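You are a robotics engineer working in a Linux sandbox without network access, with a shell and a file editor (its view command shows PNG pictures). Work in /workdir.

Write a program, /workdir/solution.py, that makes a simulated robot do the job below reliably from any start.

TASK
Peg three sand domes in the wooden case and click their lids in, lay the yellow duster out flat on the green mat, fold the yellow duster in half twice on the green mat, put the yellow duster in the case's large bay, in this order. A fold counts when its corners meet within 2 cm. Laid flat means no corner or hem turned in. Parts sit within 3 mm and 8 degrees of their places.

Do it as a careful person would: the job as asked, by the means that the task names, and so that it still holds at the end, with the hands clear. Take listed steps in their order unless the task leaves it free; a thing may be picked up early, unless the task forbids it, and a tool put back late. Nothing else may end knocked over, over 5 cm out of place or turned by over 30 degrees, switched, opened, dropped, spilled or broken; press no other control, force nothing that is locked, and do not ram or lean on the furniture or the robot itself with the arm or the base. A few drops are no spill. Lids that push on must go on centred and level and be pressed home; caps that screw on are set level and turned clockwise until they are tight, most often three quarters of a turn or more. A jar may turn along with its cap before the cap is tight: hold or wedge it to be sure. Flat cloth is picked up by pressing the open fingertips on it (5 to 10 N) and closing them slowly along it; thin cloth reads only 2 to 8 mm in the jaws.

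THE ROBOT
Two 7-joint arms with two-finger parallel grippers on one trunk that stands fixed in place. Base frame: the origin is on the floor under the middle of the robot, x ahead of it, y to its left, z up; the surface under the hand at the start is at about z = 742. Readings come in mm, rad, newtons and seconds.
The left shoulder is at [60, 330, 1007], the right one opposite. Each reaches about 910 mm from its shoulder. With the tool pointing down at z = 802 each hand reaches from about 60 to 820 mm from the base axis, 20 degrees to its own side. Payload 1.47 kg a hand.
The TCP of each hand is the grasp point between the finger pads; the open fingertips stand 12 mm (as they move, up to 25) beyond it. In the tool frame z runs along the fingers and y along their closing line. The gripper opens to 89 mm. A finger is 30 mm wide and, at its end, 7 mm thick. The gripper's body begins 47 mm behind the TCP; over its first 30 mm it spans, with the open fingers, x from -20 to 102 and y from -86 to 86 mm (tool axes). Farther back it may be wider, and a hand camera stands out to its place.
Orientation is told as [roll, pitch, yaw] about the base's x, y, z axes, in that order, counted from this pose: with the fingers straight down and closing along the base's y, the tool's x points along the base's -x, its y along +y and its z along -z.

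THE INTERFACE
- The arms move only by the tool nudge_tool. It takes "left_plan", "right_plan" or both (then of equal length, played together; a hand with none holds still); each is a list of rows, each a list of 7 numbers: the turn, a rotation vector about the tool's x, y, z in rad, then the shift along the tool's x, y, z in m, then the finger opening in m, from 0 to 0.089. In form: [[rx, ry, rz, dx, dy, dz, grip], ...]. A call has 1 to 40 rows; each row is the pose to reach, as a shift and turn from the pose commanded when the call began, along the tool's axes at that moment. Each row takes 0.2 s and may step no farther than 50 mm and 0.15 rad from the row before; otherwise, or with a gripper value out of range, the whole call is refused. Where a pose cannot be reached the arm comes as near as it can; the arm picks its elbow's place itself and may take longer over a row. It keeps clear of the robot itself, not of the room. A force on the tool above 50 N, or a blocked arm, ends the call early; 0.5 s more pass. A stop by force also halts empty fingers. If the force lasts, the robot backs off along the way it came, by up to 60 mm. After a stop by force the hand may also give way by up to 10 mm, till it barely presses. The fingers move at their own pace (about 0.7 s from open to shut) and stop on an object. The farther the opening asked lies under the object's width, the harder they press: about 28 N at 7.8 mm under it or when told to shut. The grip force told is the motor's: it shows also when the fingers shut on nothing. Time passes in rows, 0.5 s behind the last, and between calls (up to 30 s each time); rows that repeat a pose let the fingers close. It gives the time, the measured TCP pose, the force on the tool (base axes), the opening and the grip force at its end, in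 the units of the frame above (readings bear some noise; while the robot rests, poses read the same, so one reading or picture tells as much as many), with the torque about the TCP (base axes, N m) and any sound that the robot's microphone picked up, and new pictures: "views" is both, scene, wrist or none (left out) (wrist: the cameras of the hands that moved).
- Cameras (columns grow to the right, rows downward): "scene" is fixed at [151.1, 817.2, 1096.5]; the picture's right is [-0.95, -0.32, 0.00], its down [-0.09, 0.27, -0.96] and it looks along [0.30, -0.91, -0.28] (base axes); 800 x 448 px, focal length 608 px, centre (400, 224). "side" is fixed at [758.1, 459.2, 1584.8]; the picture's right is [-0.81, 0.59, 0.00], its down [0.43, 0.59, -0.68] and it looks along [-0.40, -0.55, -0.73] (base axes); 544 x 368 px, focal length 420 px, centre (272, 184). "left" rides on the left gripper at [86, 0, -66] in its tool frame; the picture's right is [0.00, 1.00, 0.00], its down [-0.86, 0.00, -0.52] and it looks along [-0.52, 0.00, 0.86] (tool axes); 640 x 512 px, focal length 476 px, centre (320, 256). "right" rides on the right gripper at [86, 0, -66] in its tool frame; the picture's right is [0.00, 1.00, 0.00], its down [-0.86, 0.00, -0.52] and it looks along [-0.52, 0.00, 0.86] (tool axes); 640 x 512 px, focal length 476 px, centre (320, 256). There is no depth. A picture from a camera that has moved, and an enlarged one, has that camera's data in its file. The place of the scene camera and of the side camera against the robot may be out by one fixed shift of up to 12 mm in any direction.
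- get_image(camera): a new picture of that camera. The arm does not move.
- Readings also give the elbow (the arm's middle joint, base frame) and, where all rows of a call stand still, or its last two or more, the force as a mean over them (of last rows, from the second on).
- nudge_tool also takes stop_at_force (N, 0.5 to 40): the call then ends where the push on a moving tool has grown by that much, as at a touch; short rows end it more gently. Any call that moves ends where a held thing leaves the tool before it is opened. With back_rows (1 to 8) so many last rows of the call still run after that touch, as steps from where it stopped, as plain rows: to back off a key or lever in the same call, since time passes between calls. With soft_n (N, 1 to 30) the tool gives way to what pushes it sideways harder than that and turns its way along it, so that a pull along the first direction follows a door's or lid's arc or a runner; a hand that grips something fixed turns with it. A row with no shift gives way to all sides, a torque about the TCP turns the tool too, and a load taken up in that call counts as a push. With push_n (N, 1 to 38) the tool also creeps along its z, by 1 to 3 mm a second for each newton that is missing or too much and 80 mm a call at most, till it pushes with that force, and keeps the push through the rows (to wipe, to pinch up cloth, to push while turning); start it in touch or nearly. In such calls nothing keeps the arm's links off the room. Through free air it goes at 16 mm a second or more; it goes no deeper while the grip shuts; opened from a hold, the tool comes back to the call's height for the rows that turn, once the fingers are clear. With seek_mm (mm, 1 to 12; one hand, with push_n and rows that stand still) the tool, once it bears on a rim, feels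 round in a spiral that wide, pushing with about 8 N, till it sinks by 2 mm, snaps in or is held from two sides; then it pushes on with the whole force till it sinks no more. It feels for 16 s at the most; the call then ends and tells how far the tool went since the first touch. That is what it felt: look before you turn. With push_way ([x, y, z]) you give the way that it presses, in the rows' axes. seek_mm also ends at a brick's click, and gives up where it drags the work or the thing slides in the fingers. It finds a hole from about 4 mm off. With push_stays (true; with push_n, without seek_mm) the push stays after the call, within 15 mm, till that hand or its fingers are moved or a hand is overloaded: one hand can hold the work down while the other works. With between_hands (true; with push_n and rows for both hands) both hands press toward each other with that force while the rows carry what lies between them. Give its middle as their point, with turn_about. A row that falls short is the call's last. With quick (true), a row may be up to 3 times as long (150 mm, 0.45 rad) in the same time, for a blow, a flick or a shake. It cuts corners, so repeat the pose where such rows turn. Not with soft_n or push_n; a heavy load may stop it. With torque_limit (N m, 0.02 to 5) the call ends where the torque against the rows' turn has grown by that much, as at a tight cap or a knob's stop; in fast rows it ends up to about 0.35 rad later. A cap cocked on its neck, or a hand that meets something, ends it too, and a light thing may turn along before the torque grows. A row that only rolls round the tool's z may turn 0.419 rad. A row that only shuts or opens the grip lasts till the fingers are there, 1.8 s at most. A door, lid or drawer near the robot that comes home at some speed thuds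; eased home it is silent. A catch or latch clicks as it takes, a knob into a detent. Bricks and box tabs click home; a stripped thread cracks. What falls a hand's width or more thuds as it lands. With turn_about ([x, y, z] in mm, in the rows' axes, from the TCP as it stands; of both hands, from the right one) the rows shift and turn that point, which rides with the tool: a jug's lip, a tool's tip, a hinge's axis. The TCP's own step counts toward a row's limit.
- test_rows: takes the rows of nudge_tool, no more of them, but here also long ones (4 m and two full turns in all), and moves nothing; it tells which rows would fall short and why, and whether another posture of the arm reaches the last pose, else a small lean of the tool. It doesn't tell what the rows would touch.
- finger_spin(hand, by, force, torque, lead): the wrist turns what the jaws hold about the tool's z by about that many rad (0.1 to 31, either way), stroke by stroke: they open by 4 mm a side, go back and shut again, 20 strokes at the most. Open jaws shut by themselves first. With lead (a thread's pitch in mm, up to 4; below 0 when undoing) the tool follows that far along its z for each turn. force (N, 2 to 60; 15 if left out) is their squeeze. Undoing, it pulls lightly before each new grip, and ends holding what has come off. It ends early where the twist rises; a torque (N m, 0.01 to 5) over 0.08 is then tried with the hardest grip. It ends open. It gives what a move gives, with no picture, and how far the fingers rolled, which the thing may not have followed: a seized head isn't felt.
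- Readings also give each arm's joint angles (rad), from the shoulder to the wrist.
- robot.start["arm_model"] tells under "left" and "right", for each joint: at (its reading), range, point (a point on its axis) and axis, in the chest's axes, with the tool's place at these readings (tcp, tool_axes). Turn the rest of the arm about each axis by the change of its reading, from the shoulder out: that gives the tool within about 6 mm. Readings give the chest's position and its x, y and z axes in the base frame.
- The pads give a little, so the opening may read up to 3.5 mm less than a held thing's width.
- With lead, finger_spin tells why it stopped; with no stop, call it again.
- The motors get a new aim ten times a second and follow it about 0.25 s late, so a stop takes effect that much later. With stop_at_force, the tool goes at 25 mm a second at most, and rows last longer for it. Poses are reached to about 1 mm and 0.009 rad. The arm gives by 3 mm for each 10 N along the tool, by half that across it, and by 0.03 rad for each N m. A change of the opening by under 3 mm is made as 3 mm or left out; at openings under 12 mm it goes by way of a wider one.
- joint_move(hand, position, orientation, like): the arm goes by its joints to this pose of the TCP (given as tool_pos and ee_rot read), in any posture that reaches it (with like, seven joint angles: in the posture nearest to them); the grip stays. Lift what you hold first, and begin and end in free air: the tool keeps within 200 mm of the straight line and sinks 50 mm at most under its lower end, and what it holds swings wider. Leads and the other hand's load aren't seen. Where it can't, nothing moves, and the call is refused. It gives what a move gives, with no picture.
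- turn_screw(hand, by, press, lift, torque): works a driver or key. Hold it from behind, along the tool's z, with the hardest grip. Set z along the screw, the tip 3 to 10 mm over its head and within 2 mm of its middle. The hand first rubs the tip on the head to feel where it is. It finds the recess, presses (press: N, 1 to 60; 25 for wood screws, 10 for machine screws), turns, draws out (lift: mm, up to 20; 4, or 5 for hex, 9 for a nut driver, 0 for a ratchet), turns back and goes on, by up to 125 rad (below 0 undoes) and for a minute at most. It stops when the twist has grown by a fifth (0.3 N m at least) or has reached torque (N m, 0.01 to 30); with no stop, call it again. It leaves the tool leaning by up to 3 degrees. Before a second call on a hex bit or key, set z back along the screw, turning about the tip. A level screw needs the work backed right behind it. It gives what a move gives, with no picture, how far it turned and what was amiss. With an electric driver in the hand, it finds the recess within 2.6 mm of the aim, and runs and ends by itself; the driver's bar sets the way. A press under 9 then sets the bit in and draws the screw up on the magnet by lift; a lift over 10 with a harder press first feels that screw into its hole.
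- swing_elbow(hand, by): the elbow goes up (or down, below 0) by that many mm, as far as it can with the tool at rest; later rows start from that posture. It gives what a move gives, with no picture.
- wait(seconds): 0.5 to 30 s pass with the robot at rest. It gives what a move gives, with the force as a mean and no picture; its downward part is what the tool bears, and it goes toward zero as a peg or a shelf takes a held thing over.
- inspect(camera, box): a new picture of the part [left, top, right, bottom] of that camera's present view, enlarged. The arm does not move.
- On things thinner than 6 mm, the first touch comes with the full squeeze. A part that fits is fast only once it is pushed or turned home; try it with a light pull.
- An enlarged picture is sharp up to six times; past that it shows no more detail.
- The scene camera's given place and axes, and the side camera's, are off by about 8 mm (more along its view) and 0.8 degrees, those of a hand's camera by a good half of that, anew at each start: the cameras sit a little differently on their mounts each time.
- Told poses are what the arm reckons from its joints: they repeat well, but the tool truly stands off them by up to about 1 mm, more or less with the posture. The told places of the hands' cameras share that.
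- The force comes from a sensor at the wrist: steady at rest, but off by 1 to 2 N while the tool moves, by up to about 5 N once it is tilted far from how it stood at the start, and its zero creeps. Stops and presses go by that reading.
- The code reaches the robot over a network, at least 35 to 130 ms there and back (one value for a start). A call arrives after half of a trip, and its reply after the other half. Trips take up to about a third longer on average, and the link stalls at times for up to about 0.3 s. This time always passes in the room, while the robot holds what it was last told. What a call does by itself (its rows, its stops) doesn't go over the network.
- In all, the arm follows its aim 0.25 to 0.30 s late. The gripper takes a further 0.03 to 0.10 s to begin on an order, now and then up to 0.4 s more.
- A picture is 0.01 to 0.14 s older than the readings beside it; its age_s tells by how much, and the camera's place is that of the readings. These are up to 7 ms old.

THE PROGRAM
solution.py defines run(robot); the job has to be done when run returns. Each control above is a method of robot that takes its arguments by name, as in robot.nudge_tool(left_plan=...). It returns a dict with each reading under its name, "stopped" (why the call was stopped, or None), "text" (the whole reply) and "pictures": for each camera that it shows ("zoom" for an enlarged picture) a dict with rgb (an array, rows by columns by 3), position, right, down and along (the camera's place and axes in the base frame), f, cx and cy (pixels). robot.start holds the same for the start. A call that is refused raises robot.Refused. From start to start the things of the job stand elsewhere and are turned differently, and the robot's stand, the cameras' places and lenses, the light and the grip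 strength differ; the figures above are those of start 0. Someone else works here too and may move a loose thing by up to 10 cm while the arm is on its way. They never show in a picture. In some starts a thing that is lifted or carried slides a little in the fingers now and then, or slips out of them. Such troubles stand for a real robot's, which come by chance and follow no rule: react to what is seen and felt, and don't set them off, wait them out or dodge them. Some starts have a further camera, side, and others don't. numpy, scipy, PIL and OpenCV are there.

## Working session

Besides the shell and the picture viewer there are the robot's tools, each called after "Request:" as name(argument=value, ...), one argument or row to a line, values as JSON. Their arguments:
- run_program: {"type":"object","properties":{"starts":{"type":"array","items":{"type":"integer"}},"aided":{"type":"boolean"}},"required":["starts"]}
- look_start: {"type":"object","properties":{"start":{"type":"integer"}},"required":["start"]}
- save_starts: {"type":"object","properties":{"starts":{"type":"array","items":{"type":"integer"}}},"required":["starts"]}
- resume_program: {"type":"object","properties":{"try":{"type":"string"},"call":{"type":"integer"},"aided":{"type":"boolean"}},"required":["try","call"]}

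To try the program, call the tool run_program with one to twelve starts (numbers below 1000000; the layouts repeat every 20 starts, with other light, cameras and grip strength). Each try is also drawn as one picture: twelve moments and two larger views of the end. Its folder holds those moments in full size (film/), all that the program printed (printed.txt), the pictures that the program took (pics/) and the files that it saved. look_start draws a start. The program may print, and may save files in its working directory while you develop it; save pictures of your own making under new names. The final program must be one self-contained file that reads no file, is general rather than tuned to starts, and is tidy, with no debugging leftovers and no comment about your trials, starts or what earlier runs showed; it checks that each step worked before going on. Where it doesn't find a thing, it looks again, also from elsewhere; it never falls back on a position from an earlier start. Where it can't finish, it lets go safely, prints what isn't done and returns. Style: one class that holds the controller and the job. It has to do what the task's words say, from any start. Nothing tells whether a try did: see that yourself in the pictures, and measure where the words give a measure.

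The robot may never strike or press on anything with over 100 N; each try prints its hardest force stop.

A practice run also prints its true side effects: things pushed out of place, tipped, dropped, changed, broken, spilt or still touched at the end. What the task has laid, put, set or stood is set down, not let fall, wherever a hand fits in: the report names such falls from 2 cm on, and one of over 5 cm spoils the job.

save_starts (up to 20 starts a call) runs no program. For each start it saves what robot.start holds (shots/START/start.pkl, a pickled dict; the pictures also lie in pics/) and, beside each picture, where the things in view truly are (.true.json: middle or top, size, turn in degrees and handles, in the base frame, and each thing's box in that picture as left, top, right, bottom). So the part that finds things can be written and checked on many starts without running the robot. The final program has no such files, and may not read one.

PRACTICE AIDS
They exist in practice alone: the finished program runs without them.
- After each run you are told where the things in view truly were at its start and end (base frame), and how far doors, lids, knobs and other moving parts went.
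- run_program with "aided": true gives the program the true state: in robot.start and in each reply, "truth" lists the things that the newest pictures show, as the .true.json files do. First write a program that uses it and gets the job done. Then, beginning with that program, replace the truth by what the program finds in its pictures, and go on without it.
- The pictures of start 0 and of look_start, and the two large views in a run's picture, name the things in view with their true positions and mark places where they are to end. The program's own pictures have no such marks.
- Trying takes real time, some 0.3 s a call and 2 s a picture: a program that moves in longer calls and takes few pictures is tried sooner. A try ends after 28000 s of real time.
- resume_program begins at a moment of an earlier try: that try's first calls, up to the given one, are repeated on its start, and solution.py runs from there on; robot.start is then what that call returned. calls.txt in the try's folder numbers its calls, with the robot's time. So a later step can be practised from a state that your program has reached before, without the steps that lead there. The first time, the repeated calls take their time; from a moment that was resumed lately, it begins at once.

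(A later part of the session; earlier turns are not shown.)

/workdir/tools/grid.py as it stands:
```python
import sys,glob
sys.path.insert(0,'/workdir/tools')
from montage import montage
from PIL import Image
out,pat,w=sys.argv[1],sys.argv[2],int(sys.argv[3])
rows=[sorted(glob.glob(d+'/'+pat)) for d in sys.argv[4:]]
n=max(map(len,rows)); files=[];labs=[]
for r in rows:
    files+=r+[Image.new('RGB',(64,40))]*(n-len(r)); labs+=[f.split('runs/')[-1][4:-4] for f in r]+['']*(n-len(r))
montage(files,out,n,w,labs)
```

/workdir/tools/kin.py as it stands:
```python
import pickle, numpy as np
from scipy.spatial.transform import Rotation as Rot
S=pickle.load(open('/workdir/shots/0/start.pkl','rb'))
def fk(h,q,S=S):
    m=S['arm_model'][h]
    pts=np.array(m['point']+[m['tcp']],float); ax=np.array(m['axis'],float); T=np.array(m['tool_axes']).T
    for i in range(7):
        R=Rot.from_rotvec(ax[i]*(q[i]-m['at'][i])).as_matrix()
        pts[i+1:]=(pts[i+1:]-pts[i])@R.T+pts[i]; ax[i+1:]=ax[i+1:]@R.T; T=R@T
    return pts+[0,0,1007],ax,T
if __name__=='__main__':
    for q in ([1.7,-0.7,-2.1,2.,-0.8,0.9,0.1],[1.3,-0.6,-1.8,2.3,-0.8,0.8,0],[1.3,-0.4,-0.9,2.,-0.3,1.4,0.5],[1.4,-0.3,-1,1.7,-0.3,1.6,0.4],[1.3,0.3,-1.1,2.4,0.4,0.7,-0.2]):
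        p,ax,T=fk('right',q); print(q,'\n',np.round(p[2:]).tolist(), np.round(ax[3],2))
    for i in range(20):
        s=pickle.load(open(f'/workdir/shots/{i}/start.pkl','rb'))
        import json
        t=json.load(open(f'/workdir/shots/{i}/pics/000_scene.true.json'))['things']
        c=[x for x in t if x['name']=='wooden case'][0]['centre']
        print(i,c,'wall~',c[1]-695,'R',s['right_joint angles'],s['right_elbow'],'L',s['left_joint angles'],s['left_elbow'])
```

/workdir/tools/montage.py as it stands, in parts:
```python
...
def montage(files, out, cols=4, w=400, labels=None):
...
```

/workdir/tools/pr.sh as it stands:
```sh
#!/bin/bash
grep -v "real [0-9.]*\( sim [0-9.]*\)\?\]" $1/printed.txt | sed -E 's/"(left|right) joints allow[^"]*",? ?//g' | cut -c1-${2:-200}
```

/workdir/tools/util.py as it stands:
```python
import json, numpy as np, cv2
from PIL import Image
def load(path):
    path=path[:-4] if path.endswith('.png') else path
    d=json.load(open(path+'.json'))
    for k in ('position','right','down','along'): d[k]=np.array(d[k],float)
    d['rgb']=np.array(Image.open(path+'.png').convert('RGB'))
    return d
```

```bash
cd /workdir; cat cloth1.py exp5.py util.py kin.py pr.sh montage.py grid.py; ls runs
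```

```text
SIDE = 320.0
def cross2(a, b): return a[..., 0] * b[..., 1] - a[..., 1] * b[..., 0]
def perp(v): return np.array([-v[1], v[0]])
class Cloth(Base):
    def setup(self):
        self.case = np.array(self.thing('wooden case')['centre'])
        self.yl = self.case[1] - 140; self.wall = self.case[1] - 690
        self.x0 = max(self.case[0] - 191 + 25, 330)
        self.verbose = False
        self.release_mode = 'press'
    def fits(self, h, p, o, limit=620):
        s = self.stretch_of(h, p, o)
        return 175 < s < limit and (p[1] - 200 * orient(o)[1, 2] > self.wall + 160)
    def easy(self, h, p, yaw):
        for a in np.arange(0, 1.2, 0.05):
            d = np.asarray(p)[:2] - SH[h][:2]; az = np.arctan2(d[1], d[0])
            for b in (0, -0.5, 0.5, -1, 1, -1.5, 1.5, 3.14):
                o = np.array([yaw, *(a * head(az + b))])
                if self.fits(h, p, o, 605): return o
        print('no easy', h, p)
        return np.array([yaw, 0, 0])
    def posture(self, h, p, o):
        d = np.asarray(p)[:2] - SH[h][:2]; az = np.arctan2(d[1], d[0]); s = 1 if h == 'right' else -1
        j1 = 0.1 if h == 'right' else -az
        like = [j1, -0.1, s * az - j1, 2.0, 0, 1.2, -s * (o[0] - self.mid_yaw(h, p))]
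        rpy = Rot.from_matrix(orient(o) @ DOWN.T).as_euler('xyz')
        self.last = self.r.joint_move(hand=h, position=[float(x) for x in p], orientation=[float(x) for x in rpy], like=[float(x) for x in like])
        self.o[h] = np.array(o, float); self.sync(h)
    def park_left(self):
        p = np.array([400, self.case[1] + 230, 1050.]); return p, np.array([self.mid_yaw('left', p) - 0.5, 0, 0])
    def overhead(self, name='top'):
        p, o = self.view_pose('right', [self.x0 + 110, self.yl - 190], 530, -np.pi)
        up = {h: np.array([*self.p[h][:2], max(self.p[h][2], 850)]) for h in HANDS}
        self.play({'left': [(up['left'], None, None), (*self.park_left(), 89)], 'right': [(up['right'], None, None), (p, o, 89)]}, quick=True, hold=1)
        if abs(self.last['right_joint angles'][0] - 0.1) > 0.25:
            self.posture('right', p, o)
        pic = self.snap('right', name); self.corners()
        return self.outline(pic)
    def polygon(self, c, eps=5):
        P = cv2.approxPolyDP(c.astype(np.float32)[:, None], eps, True)[:, 0].astype(float)
        if cv2.contourArea(P.astype(np.float32), True) < 0: P = P[::-1]
        return P
    def tips(self, c, arm=30):
        if cv2.contourArea(c.astype(np.float32), True) < 0: c = c[::-1]
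        s = np.r_[0, np.cumsum(np.linalg.norm(np.diff(np.r_[c, c[:1]], axis=0), axis=1))]
        t = np.arange(0, s[-1], 2.0)
        c = np.stack([np.interp(t, s, np.r_[c[:, k], c[0, k]]) for k in (0, 1)], 1)
        k = arm // 2
        a, b = np.roll(c, k, 0) - c, np.roll(c, -k, 0) - c
        ang = np.arctan2(cross2(b, a), (a * b).sum(1)) % (2 * np.pi)
        out = []
        for i in range(len(c)):
            if ang[i] < 2.35 and ang[i] <= min(ang[(i + j) % len(c)] for j in range(-8, 9)) and not (out and i - out[-1]['i'] < 6):
                out.append(dict(i=i, p=c[i], ang=ang[i], inward=unit(unit(a[i]) + unit(b[i]))))
        return c, out
    def contact_pose(self, h, xy, ridge, g):
        best = None
        for dy in (0, 0.2, -0.2, 0.4, -0.4, 0.6, -0.6, 0.8, -0.8):
            yaw = self.best_yaw(h, xy, ridge + dy)
            for a in (0, 0.1, -0.1, 0.2, -0.2, 0.3, -0.3, 0.4, 0.5, 0.6):
                o = np.array([yaw, *(-a * head(yaw))]); R = orient(o)
                tipc = np.array([0, 0, self.tip(g)])
                P = np.array([xy[0], xy[1], TABLE + 15 * abs(np.sin(a))]) - R @ tipc
                cost = abs(dy) + 1.5 * abs(a)
                if self.fits(h, P, o, 632) and (best is None or cost < best[0]): best = (cost, P, o)
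        return best
    def pinch(self, spots, g=26, force=6, top=40):
        """spots: hand -> (xy, ridge heading, direction in which the hand shifts as it shuts or None)"""
        poses = {h: self.contact_pose(h, s[0], s[1], g) for h, s in spots.items()}
        if any(v is None for v in poses.values()): print('unreachable'); return False
        self.play({h: [(P + [0, 0, top + 40], o, g)] for h, (_, P, o) in poses.items()}, quick=True)
        self.play({h: [(P + [0, 0, 7], o, g)] for h, (_, P, o) in poses.items()}, step=30)
        self.play({h: [(None, None, None)] for h in spots}, push_n=force, hold=3)
        for h in spots: self.say(h, 'press')
        ways = {}; self.shift = {}
        for h, s in spots.items():
            y = orient(self.o[h])[:, 1]
            y = y * np.sign(y[:2] @ s[2]) if s[2] is not None else y * 0
            self.shift[h] = (np.sign(y @ orient(self.o[h])[:, 1]), g)
            ways[h] = [(self.p[h] + y * (g - w) / 2, None, w) for w in (*np.linspace(g, 13, 4)[1:], 0)]
        self.play(ways, push_n=force, hold=2)
        for h in spots: self.say(h, 'shut')
        self.play({h: [(self.p[h] + [0, 0, 30], None, None)] for h in spots}, step=15)
        for h in spots: self.say(h, 'lifted')
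        return all(self.last[h + '_width'] > 0.9 for h in spots)
    def low(self, h, xy, o, gap):
        R = orient(o); a = np.hypot(o[1], o[2])
        return np.array([xy[0], xy[1], TABLE + gap + 15 * np.sin(a)]) - R @ [0, 0, 25]
    def fingertip(self, h): return self.p[h] + orient(self.o[h]) @ [0, 0, 25]
    def release(self, hands, mode=None):
        mode = mode or self.release_mode
        if mode == 'press':
            self.play({h: [(None, None, None)] for h in hands}, push_n=3, hold=3)
            for h in hands: self.say(h, 'pressrel')
        ways = {}
        for h in hands:
            s, g = self.shift[h]; y = -s * orient(self.o[h])[:, 1]
            ways[h] = [(self.p[h] + y * w / 2, None, w) for w in (14, (14 + g + 4) / 2, g + 4)]
        self.play(ways, hold=1)
        self.play({h: [(self.p[h] + [0, 0, 40], None, None)] for h in hands}, step=20)
    def single_lay(self, tipd):
        R = 'right'
        if not self.pinch({R: (tipd['p'] + tipd['inward'] * 18, np.arctan2(tipd['inward'][1], tipd['inward'][0]), None)}, g=30, top=60):
            self.move(R, g=30); return
        x = self.x0 + 100
        yaw = self.best_yaw(R, [x, self.yl], -np.pi, 2 * np.pi)
        pts = [np.array([*self.p[R][:2], 1000]), np.array([x, self.wall + 140, 1215]), np.array([x, self.yl - 20, 790])]
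        yaws = [self.o[R][0], self.o[R][0], self.o[R][0]]
        self.play({R: [(p, self.easy(R, p, y), None) for p, y in zip(pts[:2], yaws)]}, hold=2); self.say(R, 'hang')
        self.snap('scene', 'hang'); self.corners()
        self.play({R: [(pts[2], self.easy(R, pts[2], yaws[2]), None)]}, step=35); self.say(R, 'laid')
        self.release([R], 'open')
    def double_lay(self, a, b, centre, hem):
        mid = (a['p'] + b['p']) / 2
        across = perp(unit(unit(mid - SH['left'][:2]) + unit(mid - SH['right'][:2])))
        if (a['p'] - b['p']) @ across < 0: a, b = b, a
        e = unit(a['p'] - b['p']); n = perp(e)
        if (centre - mid) @ n < 0: n = -n
        s = 1 if n @ perp(e) > 0 else -1       # lay direction along x
        spots = {}
        for h, t, sg in (('left', a, -1), ('right', b, 1)):
            if hem:
                spots[h] = (t['p'] + sg * e * 20 + n * 4, np.arctan2(n[1], n[0]), sg * e)
            else:
                spots[h] = (t['p'] + t['inward'] * 16, np.arctan2(t['inward'][1], t['inward'][0]), None)
        if not self.pinch(spots):
            self.play({h: [(None, None, 30)] for h in HANDS}); return False
        span = np.linalg.norm(self.fingertip('left') - self.fingertip('right'))
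        turn = wrap(np.pi / 2 - np.arctan2(e[1], e[0]))
        yaw = {h: self.o[h][0] + turn for h in HANDS}
        xe = self.x0 + (SIDE if s > 0 else 0); xs = xe - s * (SIDE + 25)
        def pair(c, ang, span, z, frac=1.0, gap=None):
            out = {}
            for h, sg in (('left', 1), ('right', -1)):
                t = np.array([*(c + sg * head(ang) * span / 2), z])
                y = yaw[h] - turn * (1 - frac)
                o = self.easy(h, t + [0, 0, 20], y)
                out[h] = (t - orient(o) @ [0, 0, 25] + [0, 0, 15 * np.sin(np.hypot(o[1], o[2]))], o, None)
            return out
        def go(steps, **kw):
            self.play({h: [st[h] for st in steps] for h in HANDS}, **kw)
        c0 = (self.fingertip('left') + self.fingertip('right'))[:2] / 2
        ztop = TABLE + SIDE + 25
        slack = 4 if hem else 25
        c1 = np.array([self.x0 + 120 if not hem else xs, self.yl - 30 - span / 2])
        go([pair(c0 + (c1 - c0) * f ** 2, np.pi / 2 - turn * (1 - f), span - slack, TABLE + 30 + (ztop - TABLE - 30) * min(1, 1.3 * f), f) for f in (0.25, 0.5, 0.75, 1)], hold=1)
        for h in HANDS: self.say(h, 'up')
        if not hem:
            room = max(5, (450 - span) / 2)
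            self.play({'left': [(self.p['left'] + [0, room, 0], None, None)], 'right': [(self.p['right'] - [0, room, 0], None, None)]}, stop_at_force=2.5)
            span = np.linalg.norm(self.fingertip('left') - self.fingertip('right')) - 8; print('span', span)
        else: span -= 2
        yc = self.yl - 30 - span / 2
        go([pair(np.array([xs, yc]), np.pi / 2, span, ztop)], hold=2)
        self.snap('scene', 'hang2'); self.corners()
        go([pair(np.array([xs + (xe - xs) * f, yc]), np.pi / 2, span, z) for f, z in ((0.33, TABLE + SIDE * 0.69), (0.66, TABLE + SIDE * 0.35), (0.93, TABLE + 25), (1, TABLE + 5))], step=35)
        for h in HANDS: self.say(h, 'laid')
        self.release(HANDS, None if hem else 'open')
        self.lead = (np.array([xe, yc]), np.array([s, 0.0]))
        return True
    def flatten(self, rounds=5):
        state = 'heap'
        for k in range(rounds):
            c, tips = self.tips(self.overhead())
            area = cv2.contourArea(c.astype(np.float32)); rect = cv2.minAreaRect(c.astype(np.float32))
            centre = c.mean(0)
            print('round', k, state, 'area', round(area), 'rect', np.round(rect[1]), round(rect[2]), 'fill', round(area / np.prod(rect[1]), 3), [(np.round(t['p']).tolist(), round(np.degrees(t['ang']))) for t in tips])
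            if area > 85000 and area / np.prod(rect[1]) > 0.96 and len(tips) == 4 and all(abs(t['ang'] - np.pi / 2) < 0.25 for t in tips):
                print('FLAT'); return tips
            if k == rounds - 1: break
            if state == 'heap':
                t = max(tips, key=lambda t: np.linalg.norm(t['p'] - centre) - 40 * t['ang'])
                self.single_lay(t); state = 'single'
            elif state == 'single':
                a = max(tips, key=lambda t: t['p'][1]); b = max(tips, key=lambda t: np.linalg.norm(t['p'] - a['p']))
                state = 'double' if self.double_lay(a, b, centre, False) else 'heap'
            else:
                T = min(tips, key=lambda t: (t['p'] - self.lead[0]) @ self.lead[1])
                best = None
                for t in tips:
                    if t is T: continue
                    d = np.linalg.norm(t['p'] - T['p']); e = (t['p'] - T['p']) / d
                    off = abs(abs(np.arccos(e @ T['inward'])) - np.pi / 4)
                    score = -abs(d - SIDE) - 150 * off - 40 * abs(t['ang'] - np.pi / 2) - 30 * abs(e[0])
                    if best is None or score > best[0]: best = (score, t)
                print('pair', np.round(T['p']), np.round(best[1]['p']), best[0])
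                state = 'double' if self.double_lay(T, best[1], centre, True) else 'heap'
def run(robot):
    b = Cloth(robot); b.setup()
    b.release_mode = 'press' if int(b.last['right_tool_pos'][2]) % 2 else 'open'
    print('release', b.release_mode)
    b.posture('left', *b.park_left())
    b.posture('right', *b.view_pose('right', [b.x0 + 110, b.yl - 190], 530, -np.pi))
    b.flatten(5)
    print('real', time.time() - b.t0)
002_start17
002_start2
003_start0
004_start0
004_start11
004_start16
004_start6
005_start0
005_start10
005_start14
005_start6
006_start0
006_start1
006_start11
006_start14
006_start16
006_start17
006_start3
006_start6cat: util.py: No such file or directory
cat: kin.py: No such file or directory
cat: pr.sh: No such file or directory
cat: montage.py: No such file or directory
cat: grid.py: No such file or directory
```

```bash
cd /workdir; ls tools tmp | head -80; cd tools; for f in util.py kin.py pr.sh montage.py grid.py; do echo "## $f"; cat $f; done; cat ../shots/0/pics/000_scene.true.json | head -c 6000
```

```text
tmp:
a.png
b.png
scenes.png

tools:
grid.py
kin.py
montage.py
pr.sh
util.py
## util.py
import json, numpy as np, cv2
from PIL import Image
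def load(path):
    path=path[:-4] if path.endswith('.png') else path
    d=json.load(open(path+'.json'))
    for k in ('position','right','down','along'): d[k]=np.array(d[k],float)
    d['rgb']=np.array(Image.open(path+'.png').convert('RGB'))
    return d
## kin.py
import pickle, numpy as np
from scipy.spatial.transform import Rotation as Rot
S=pickle.load(open('/workdir/shots/0/start.pkl','rb'))
def fk(h,q,S=S):
    m=S['arm_model'][h]
    pts=np.array(m['point']+[m['tcp']],float); ax=np.array(m['axis'],float); T=np.array(m['tool_axes']).T
    for i in range(7):
        R=Rot.from_rotvec(ax[i]*(q[i]-m['at'][i])).as_matrix()
        pts[i+1:]=(pts[i+1:]-pts[i])@R.T+pts[i]; ax[i+1:]=ax[i+1:]@R.T; T=R@T
    return pts+[0,0,1007],ax,T
if __name__=='__main__':
    for q in ([1.7,-0.7,-2.1,2.,-0.8,0.9,0.1],[1.3,-0.6,-1.8,2.3,-0.8,0.8,0],[1.3,-0.4,-0.9,2.,-0.3,1.4,0.5],[1.4,-0.3,-1,1.7,-0.3,1.6,0.4],[1.3,0.3,-1.1,2.4,0.4,0.7,-0.2]):
        p,ax,T=fk('right',q); print(q,'\n',np.round(p[2:]).tolist(), np.round(ax[3],2))
    for i in range(20):
        s=pickle.load(open(f'/workdir/shots/{i}/start.pkl','rb'))
        import json
        t=json.load(open(f'/workdir/shots/{i}/pics/000_scene.true.json'))['things']
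        c=[x for x in t if x['name']=='wooden case'][0]['centre']
        print(i,c,'wall~',c[1]-695,'R',s['right_joint angles'],s['right_elbow'],'L',s['left_joint angles'],s['left_elbow'])
## pr.sh
#!/bin/bash
grep -v "real [0-9.]*\( sim [0-9.]*\)\?\]" $1/printed.txt | sed -E 's/"(left|right) joints allow[^"]*",? ?//g' | cut -c1-${2:-200}
## montage.py
import sys
from PIL import Image, ImageDraw
def montage(files, out, cols=4, w=400, labels=None):
    ims=[Image.open(f).convert('RGB') if isinstance(f,str) else f for f in files]
    ims=[im.resize((w,int(im.height*w/im.width)),Image.LANCZOS) for im in ims]
    h=max(i.height for i in ims)
    rows=(len(ims)+cols-1)//cols
    M=Image.new('RGB',(cols*w,rows*h))
    d=ImageDraw.Draw(M)
    for k,im in enumerate(ims):
        M.paste(im,((k%cols)*w,(k//cols)*h))
        lab=labels[k] if labels else (files[k] if isinstance(files[k],str) else str(k))
        d.text(((k%cols)*w+3,(k//cols)*h+3),lab[-40:],fill=(255,0,255))
    M.save(out)
if __name__=='__main__':
    montage(sys.argv[4:],sys.argv[1],int(sys.argv[2]),int(sys.argv[3]))
## grid.py
import sys,glob
sys.path.insert(0,'/workdir/tools')
from montage import montage
from PIL import Image
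out,pat,w=sys.argv[1],sys.argv[2],int(sys.argv[3])
rows=[sorted(glob.glob(d+'/'+pat)) for d in sys.argv[4:]]
n=max(map(len,rows)); files=[];labs=[]
for r in rows:
    files+=r+[Image.new('RGB',(64,40))]*(n-len(r)); labs+=[f.split('runs/')[-1][4:-4] for f in r]+['']*(n-len(r))
montage(files,out,n,w,labs)
{"time_s": 0.0, "things": [{"name": "collared sand dome", "centre": [306.0, 269.0, 768.0], "size": [41.0, 41.0, 36.0], "yaw": -93.0, "tilt": 0, "foot_top_z": [750.0, 786.0], "box": [405, 348, 447, 395]}, {"name": "collared sand dome", "centre": [374.0, 266.0, 768.0], "size": [41.0, 41.0, 36.0], "yaw": -93.0, "tilt": 0, "foot_top_z": [750.0, 786.0], "box": [347, 337, 388, 382]}, {"name": "collared sand dome", "centre": [450.0, 255.0, 768.0], "size": [41.0, 41.0, 36.0], "yaw": -39.0, "tilt": 0, "foot_top_z": [750.0, 786.0], "box": [289, 323, 328, 365]}, {"name": "cast lid", "centre": [303.0, 211.0, 756.0], "size": [14.0, 14.0, 13.0], "yaw": -93.0, "tilt": 0, "foot_top_z": [750.0, 763.0], "box": [437, 347, 449, 360]}, {"name": "cast lid", "centre": [246.0, 292.0, 748.0], "size": [14.0, 14.0, 13.0], "yaw": -35.0, "tilt": 0, "foot_top_z": [742.0, 755.0], "box": [470, 400, 485, 415]}, {"name": "cast lid", "centre": [448.0, 198.0, 756.0], "size": [14.0, 14.0, 13.0], "yaw": -23.0, "tilt": 0, "foot_top_z": [750.0, 763.0], "box": [325, 324, 337, 336]}, {"name": "yellow duster", "centre": [467.0, -279.0, 761.0], "corners": [[341.0, -322.0, 744.0], [355.0, -348.0, 754.0], [587.0, -304.0, 747.0], [597.0, -257.0, 743.0]], "top_z": 803.0, "own_corners": [[425.0, -302.0, 743.0], [341.0, -322.0, 744.0], [506.0, -220.0, 775.0], [587.0, -269.0, 743.0]], "lies_open": 0.21, "box": [357, 198, 491, 241]}, {"name": "green mat", "top": [591.0, 10.0, 742.0], "size": [1240.0, 785.0], "yaw": -90.0},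 {"name": "case's large bay", "top": [427.0, 50.0, 748.0], "size": [218.0, 218.0], "yaw": -90.0}, {"name": "wooden case", "centre": [390.0, 50.0, 754.0], "size": [230.0, 304.0, 24.0], "yaw": -90.0, "tilt": 0, "foot_top_z": [742.0, 766.0], "box": [277, 249, 530, 354]}, {"name": "dome board", "centre": [372.0, 242.0, 746.0], "size": [110.0, 200.0, 8.0], "yaw": -93.0, "tilt": 0, "foot_top_z": [742.0, 750.0], "box": [274, 326, 474, 411]}]}
```

View /workdir/start0/pics/000_side.png

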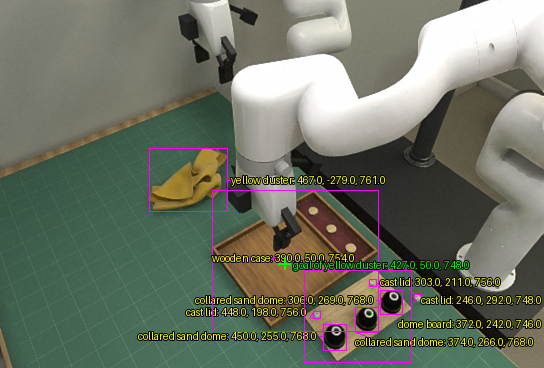

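View /workdir/start0/pics/000_scene.png

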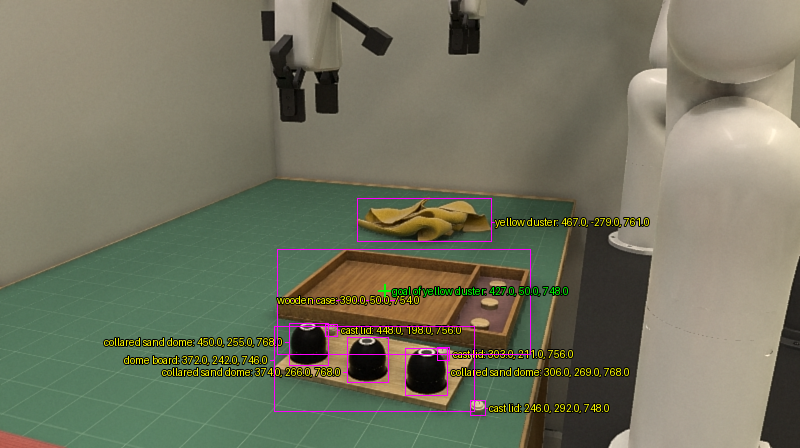

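```bash
cd /workdir; python3 tools/grid.py tmp/a.png 'p*top*.png' 380 runs/006_start0 runs/006_start1 runs/006_start11 runs/006_start17 runs/006_start3 runs/006_start6; ls runs/006_start0; python3 -c "
import json
for i in range(20):
    t=json.load(open(f'shots/{i}/pics/000_scene.true.json'))['things']
    c=[x for x in t if x['name']=='wooden case'][0]['centre']
    d=[x for x in t if x['name']=='yellow duster']
    b=[x for x in t if x['name']=='dome board']
    print(i,c,d[0]['centre'] if d else None, b[0]['centre'] if b else None, b[0]['yaw'] if b else None)
"
```

```text
calls.txt
film
film.png
p01_top_right.json
p01_top_right.png
p02_hang_scene.json
p02_hang_scene.png
p03_top_right.json
p03_top_right.png
p04_hang2_scene.json
p04_hang2_scene.png
p05_top_right.json
p05_top_right.png
p06_top_right.json
p06_top_right.png
p07_hang_scene.json
p07_hang_scene.png
p08_top_right.json
p08_top_right.png
pics
printed.txt
solution.py
0 [390.0, 50.0, 754.0] [467.0, -279.0, 761.0] [372.0, 242.0, 746.0] -93.0
1 [390.0, 50.0, 754.0] [547.0, -329.0, 764.0] [350.0, 250.0, 746.0] -93.0
2 [390.0, 150.0, 754.0] [512.0, -210.0, 762.0] [355.0, 350.0, 746.0] -90.0
3 [390.0, 150.0, 754.0] [509.0, -168.0, 767.0] [376.0, 345.0, 746.0] -88.0
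4 [390.0, 50.0, 754.0] [535.0, -333.0, 761.0] [355.0, 250.0, 746.0] -90.0
5 [490.0, 150.0, 754.0] [568.0, -235.0, 763.0] [432.0, 392.0, 746.0] -107.0
6 [440.0, 0.0, 754.0] [587.0, -358.0, 763.0] [404.0, 201.0, 746.0] -88.0
7 [440.0, 100.0, 754.0] [572.0, -232.0, 767.0] [437.0, 313.0, 746.0] -83.0
8 [490.0, 150.0, 754.0] [593.0, -212.0, 764.0] [459.0, 377.0, 746.0] -96.0
9 [390.0, 150.0, 754.0] [525.0, -189.0, 764.0] [355.0, 350.0, 746.0] -90.0
10 [490.0, 150.0, 754.0] [649.0, -226.0, 763.0] [425.0, 344.0, 746.0] -95.0
11 [540.0, 200.0, 754.0] [601.0, -155.0, 763.0] [546.0, 417.0, 746.0] -93.0
12 [390.0, 150.0, 754.0] [449.0, -225.0, 766.0] [334.0, 349.0, 746.0] -97.0
13 [490.0, 50.0, 754.0] [544.0, -340.0, 763.0] [455.0, 250.0, 746.0] -90.0
14 [440.0, 200.0, 754.0] [510.0, -151.0, 764.0] [411.0, 412.0, 746.0] -76.0
15 [540.0, 200.0, 754.0] [564.0, -160.0, 766.0] [505.0, 400.0, 746.0] -90.0
16 [490.0, 150.0, 754.0] [577.0, -243.0, 763.0] [459.0, 356.0, 746.0] -94.0
17 [490.0, 50.0, 754.0] [635.0, -268.0, 762.0] [455.0, 250.0, 746.0] -90.0
18 [540.0, 200.0, 754.0] [659.0, -152.0, 763.0] [508.0, 406.0, 746.0] -94.0
19 [390.0, 50.0, 754.0] [475.0, -291.0, 766.0] [321.0, 254.0, 746.0] -88.0
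```

View /workdir/tmp/a.png

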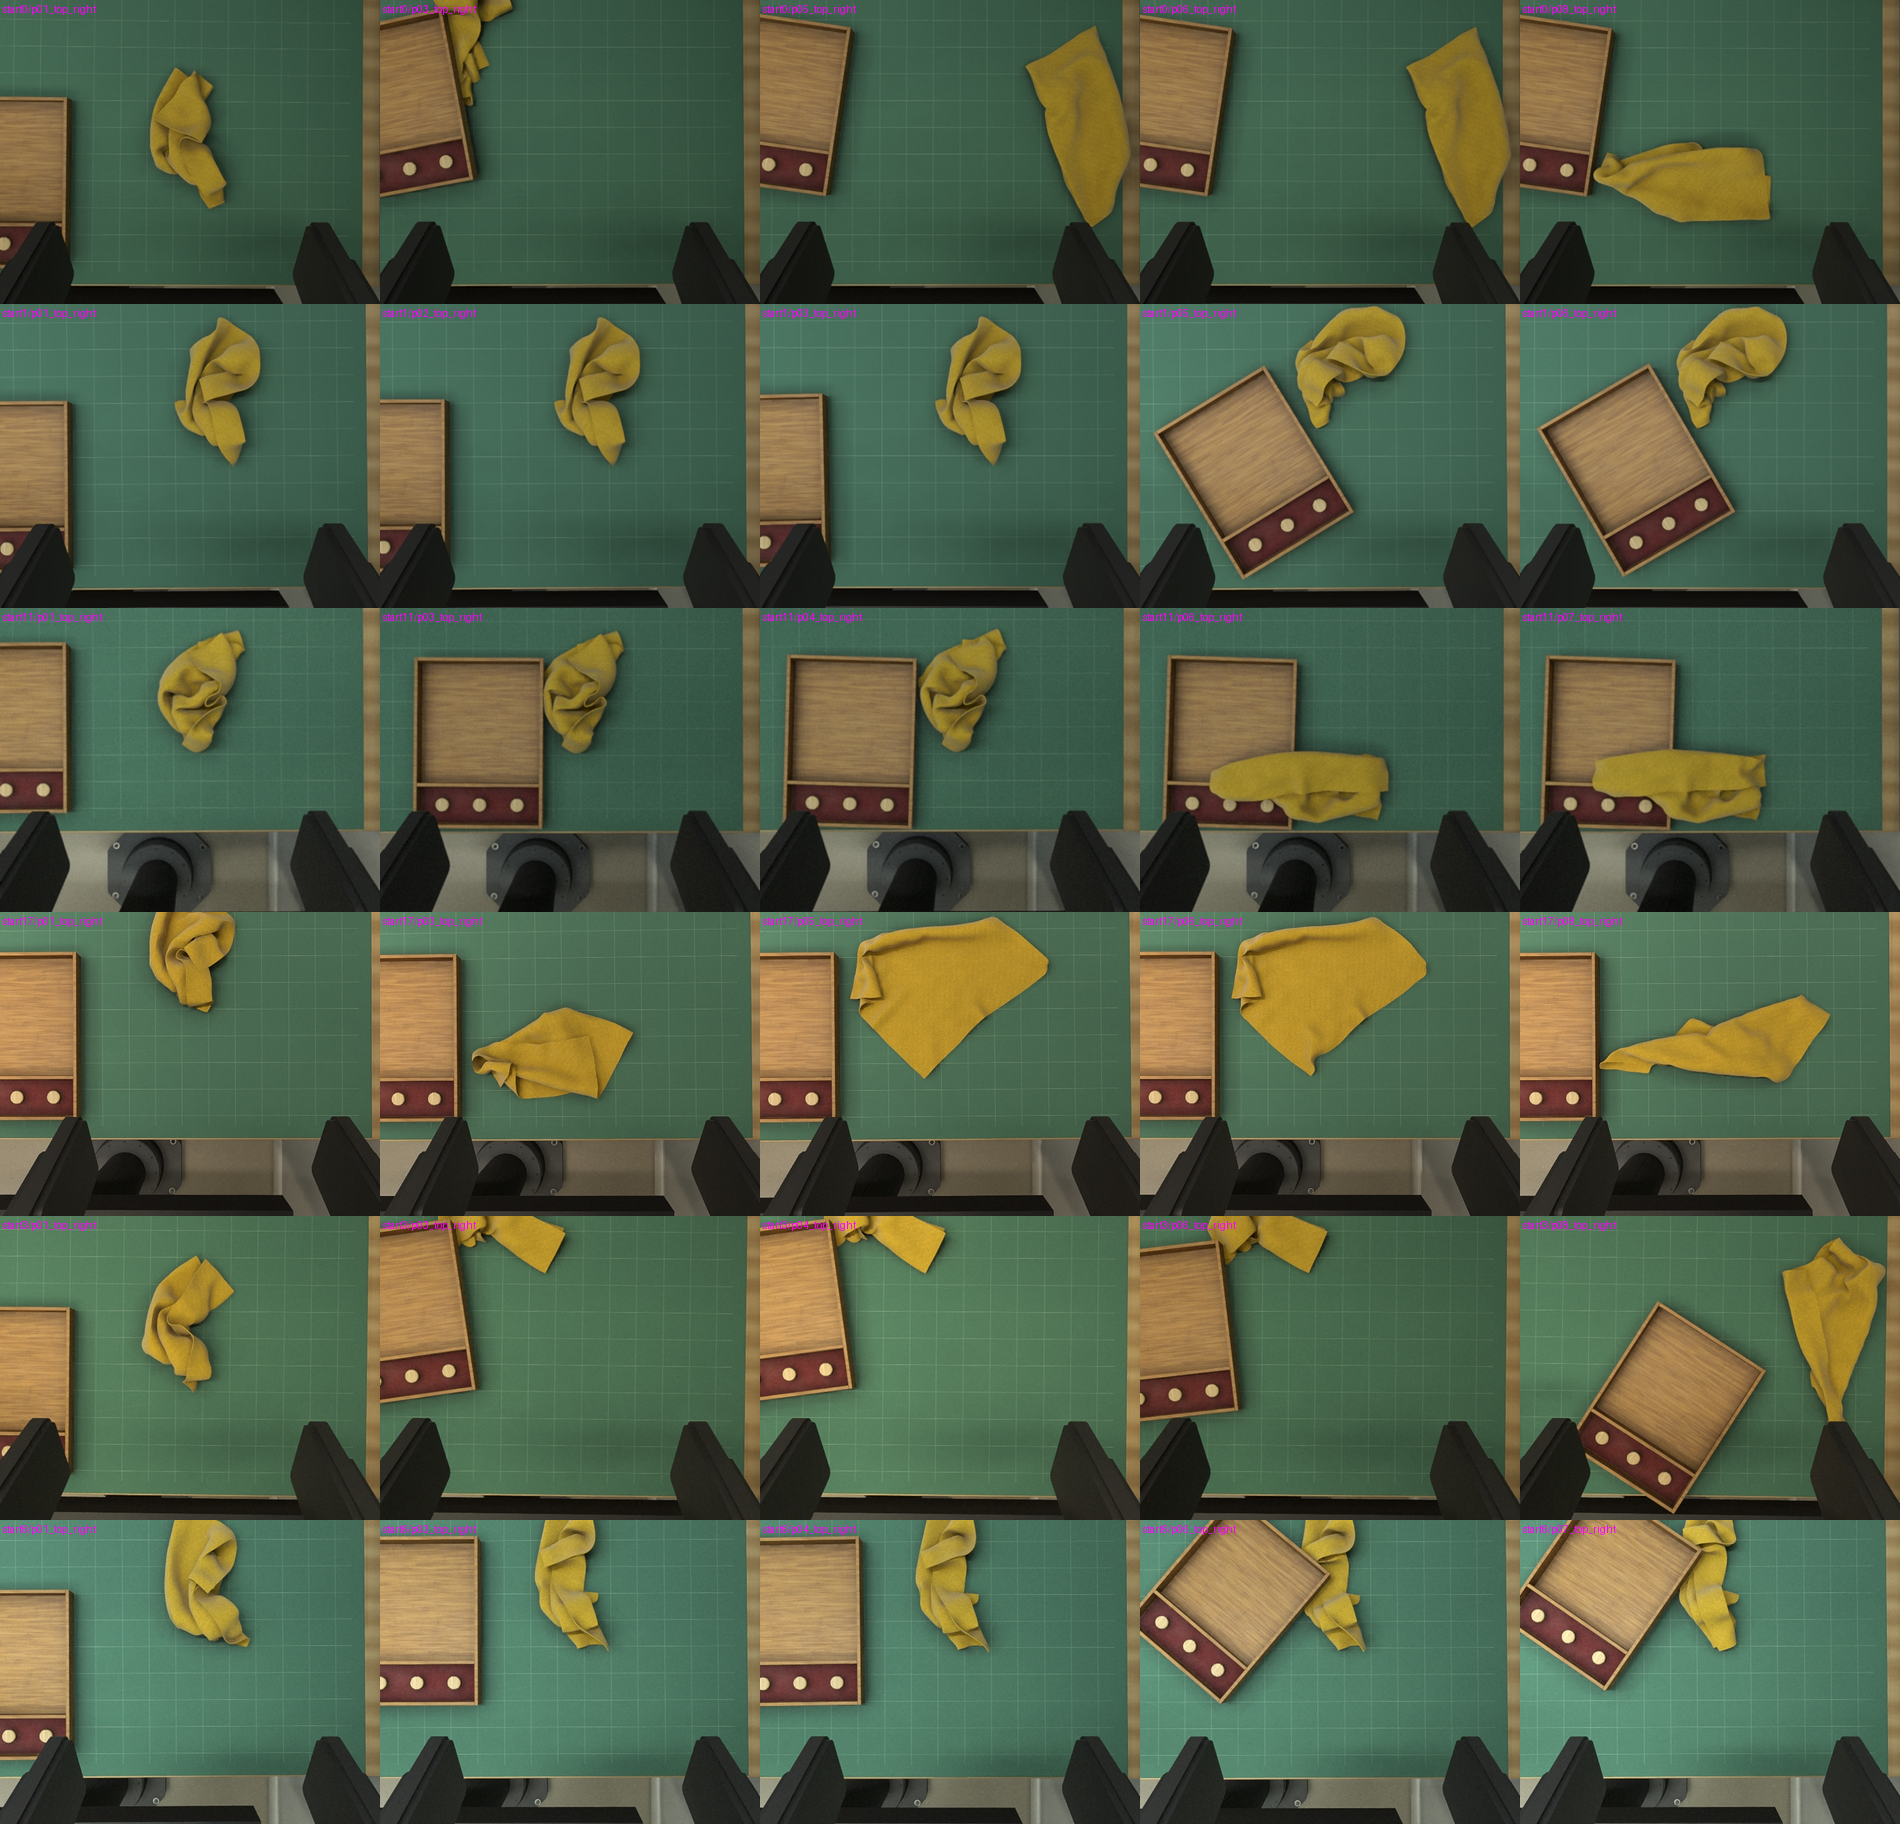

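```bash
cd /workdir; cat > tmp/seg.py <<'E'
import sys,glob; sys.path.insert(0,'tools')
from util import *; from montage import montage
ims=[]
for d in sorted(glob.glob('runs/006*')):
    fs=sorted(glob.glob(d+'/p*top*.png'))
    if not fs: continue
    H=np.zeros((200,200))
    for f in fs[:3]:
        rgb=cv2.GaussianBlur(load(f)['rgb'].astype(np.float32),(0,0),1.0)+3
        L=np.log(rgb); a=L[...,0]-L[...,1]; b=L[...,2]-L[...,1]
        mat=(a<-0.2)&(rgb[...,1]>40)
        a0,b0=np.median(a[mat]),np.median(b[mat])
        H+=np.histogram2d((b-b0).ravel(),(a-a0).ravel(),200,[[-1.7,0.5],[-0.4,1.8]])[0]
    print(d,a0,b0)
    im=cv2.applyColorMap((np.clip(np.log1p(H)/8,0,1)*255).astype(np.uint8),cv2.COLORMAP_JET)[...,::-1].copy()
    for v in np.arange(-1.5,0.5,0.5): im[int((v+1.7)/2.2*200),::3]=255
    for v in np.arange(0,1.8,0.5): im[::3,int((v+0.4)/2.2*200)]=255
    ims.append(Image.fromarray(im))
montage(ims,'tmp/a.png',4,400)
E
python3 tmp/seg.py
```

```text
runs/006_start0 -0.4164815 -0.23663664
runs/006_start1 -0.42818975 -0.19116569
runs/006_start11 -0.4380045 -0.202829
runs/006_start14 -0.40045738 -0.19161534
runs/006_start16 -0.55064154 -0.13040757
runs/006_start17 -0.34750557 -0.25941038
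runs/006_start3 -0.35952377 -0.2966237
runs/006_start6 -0.4394946 -0.19322944
```

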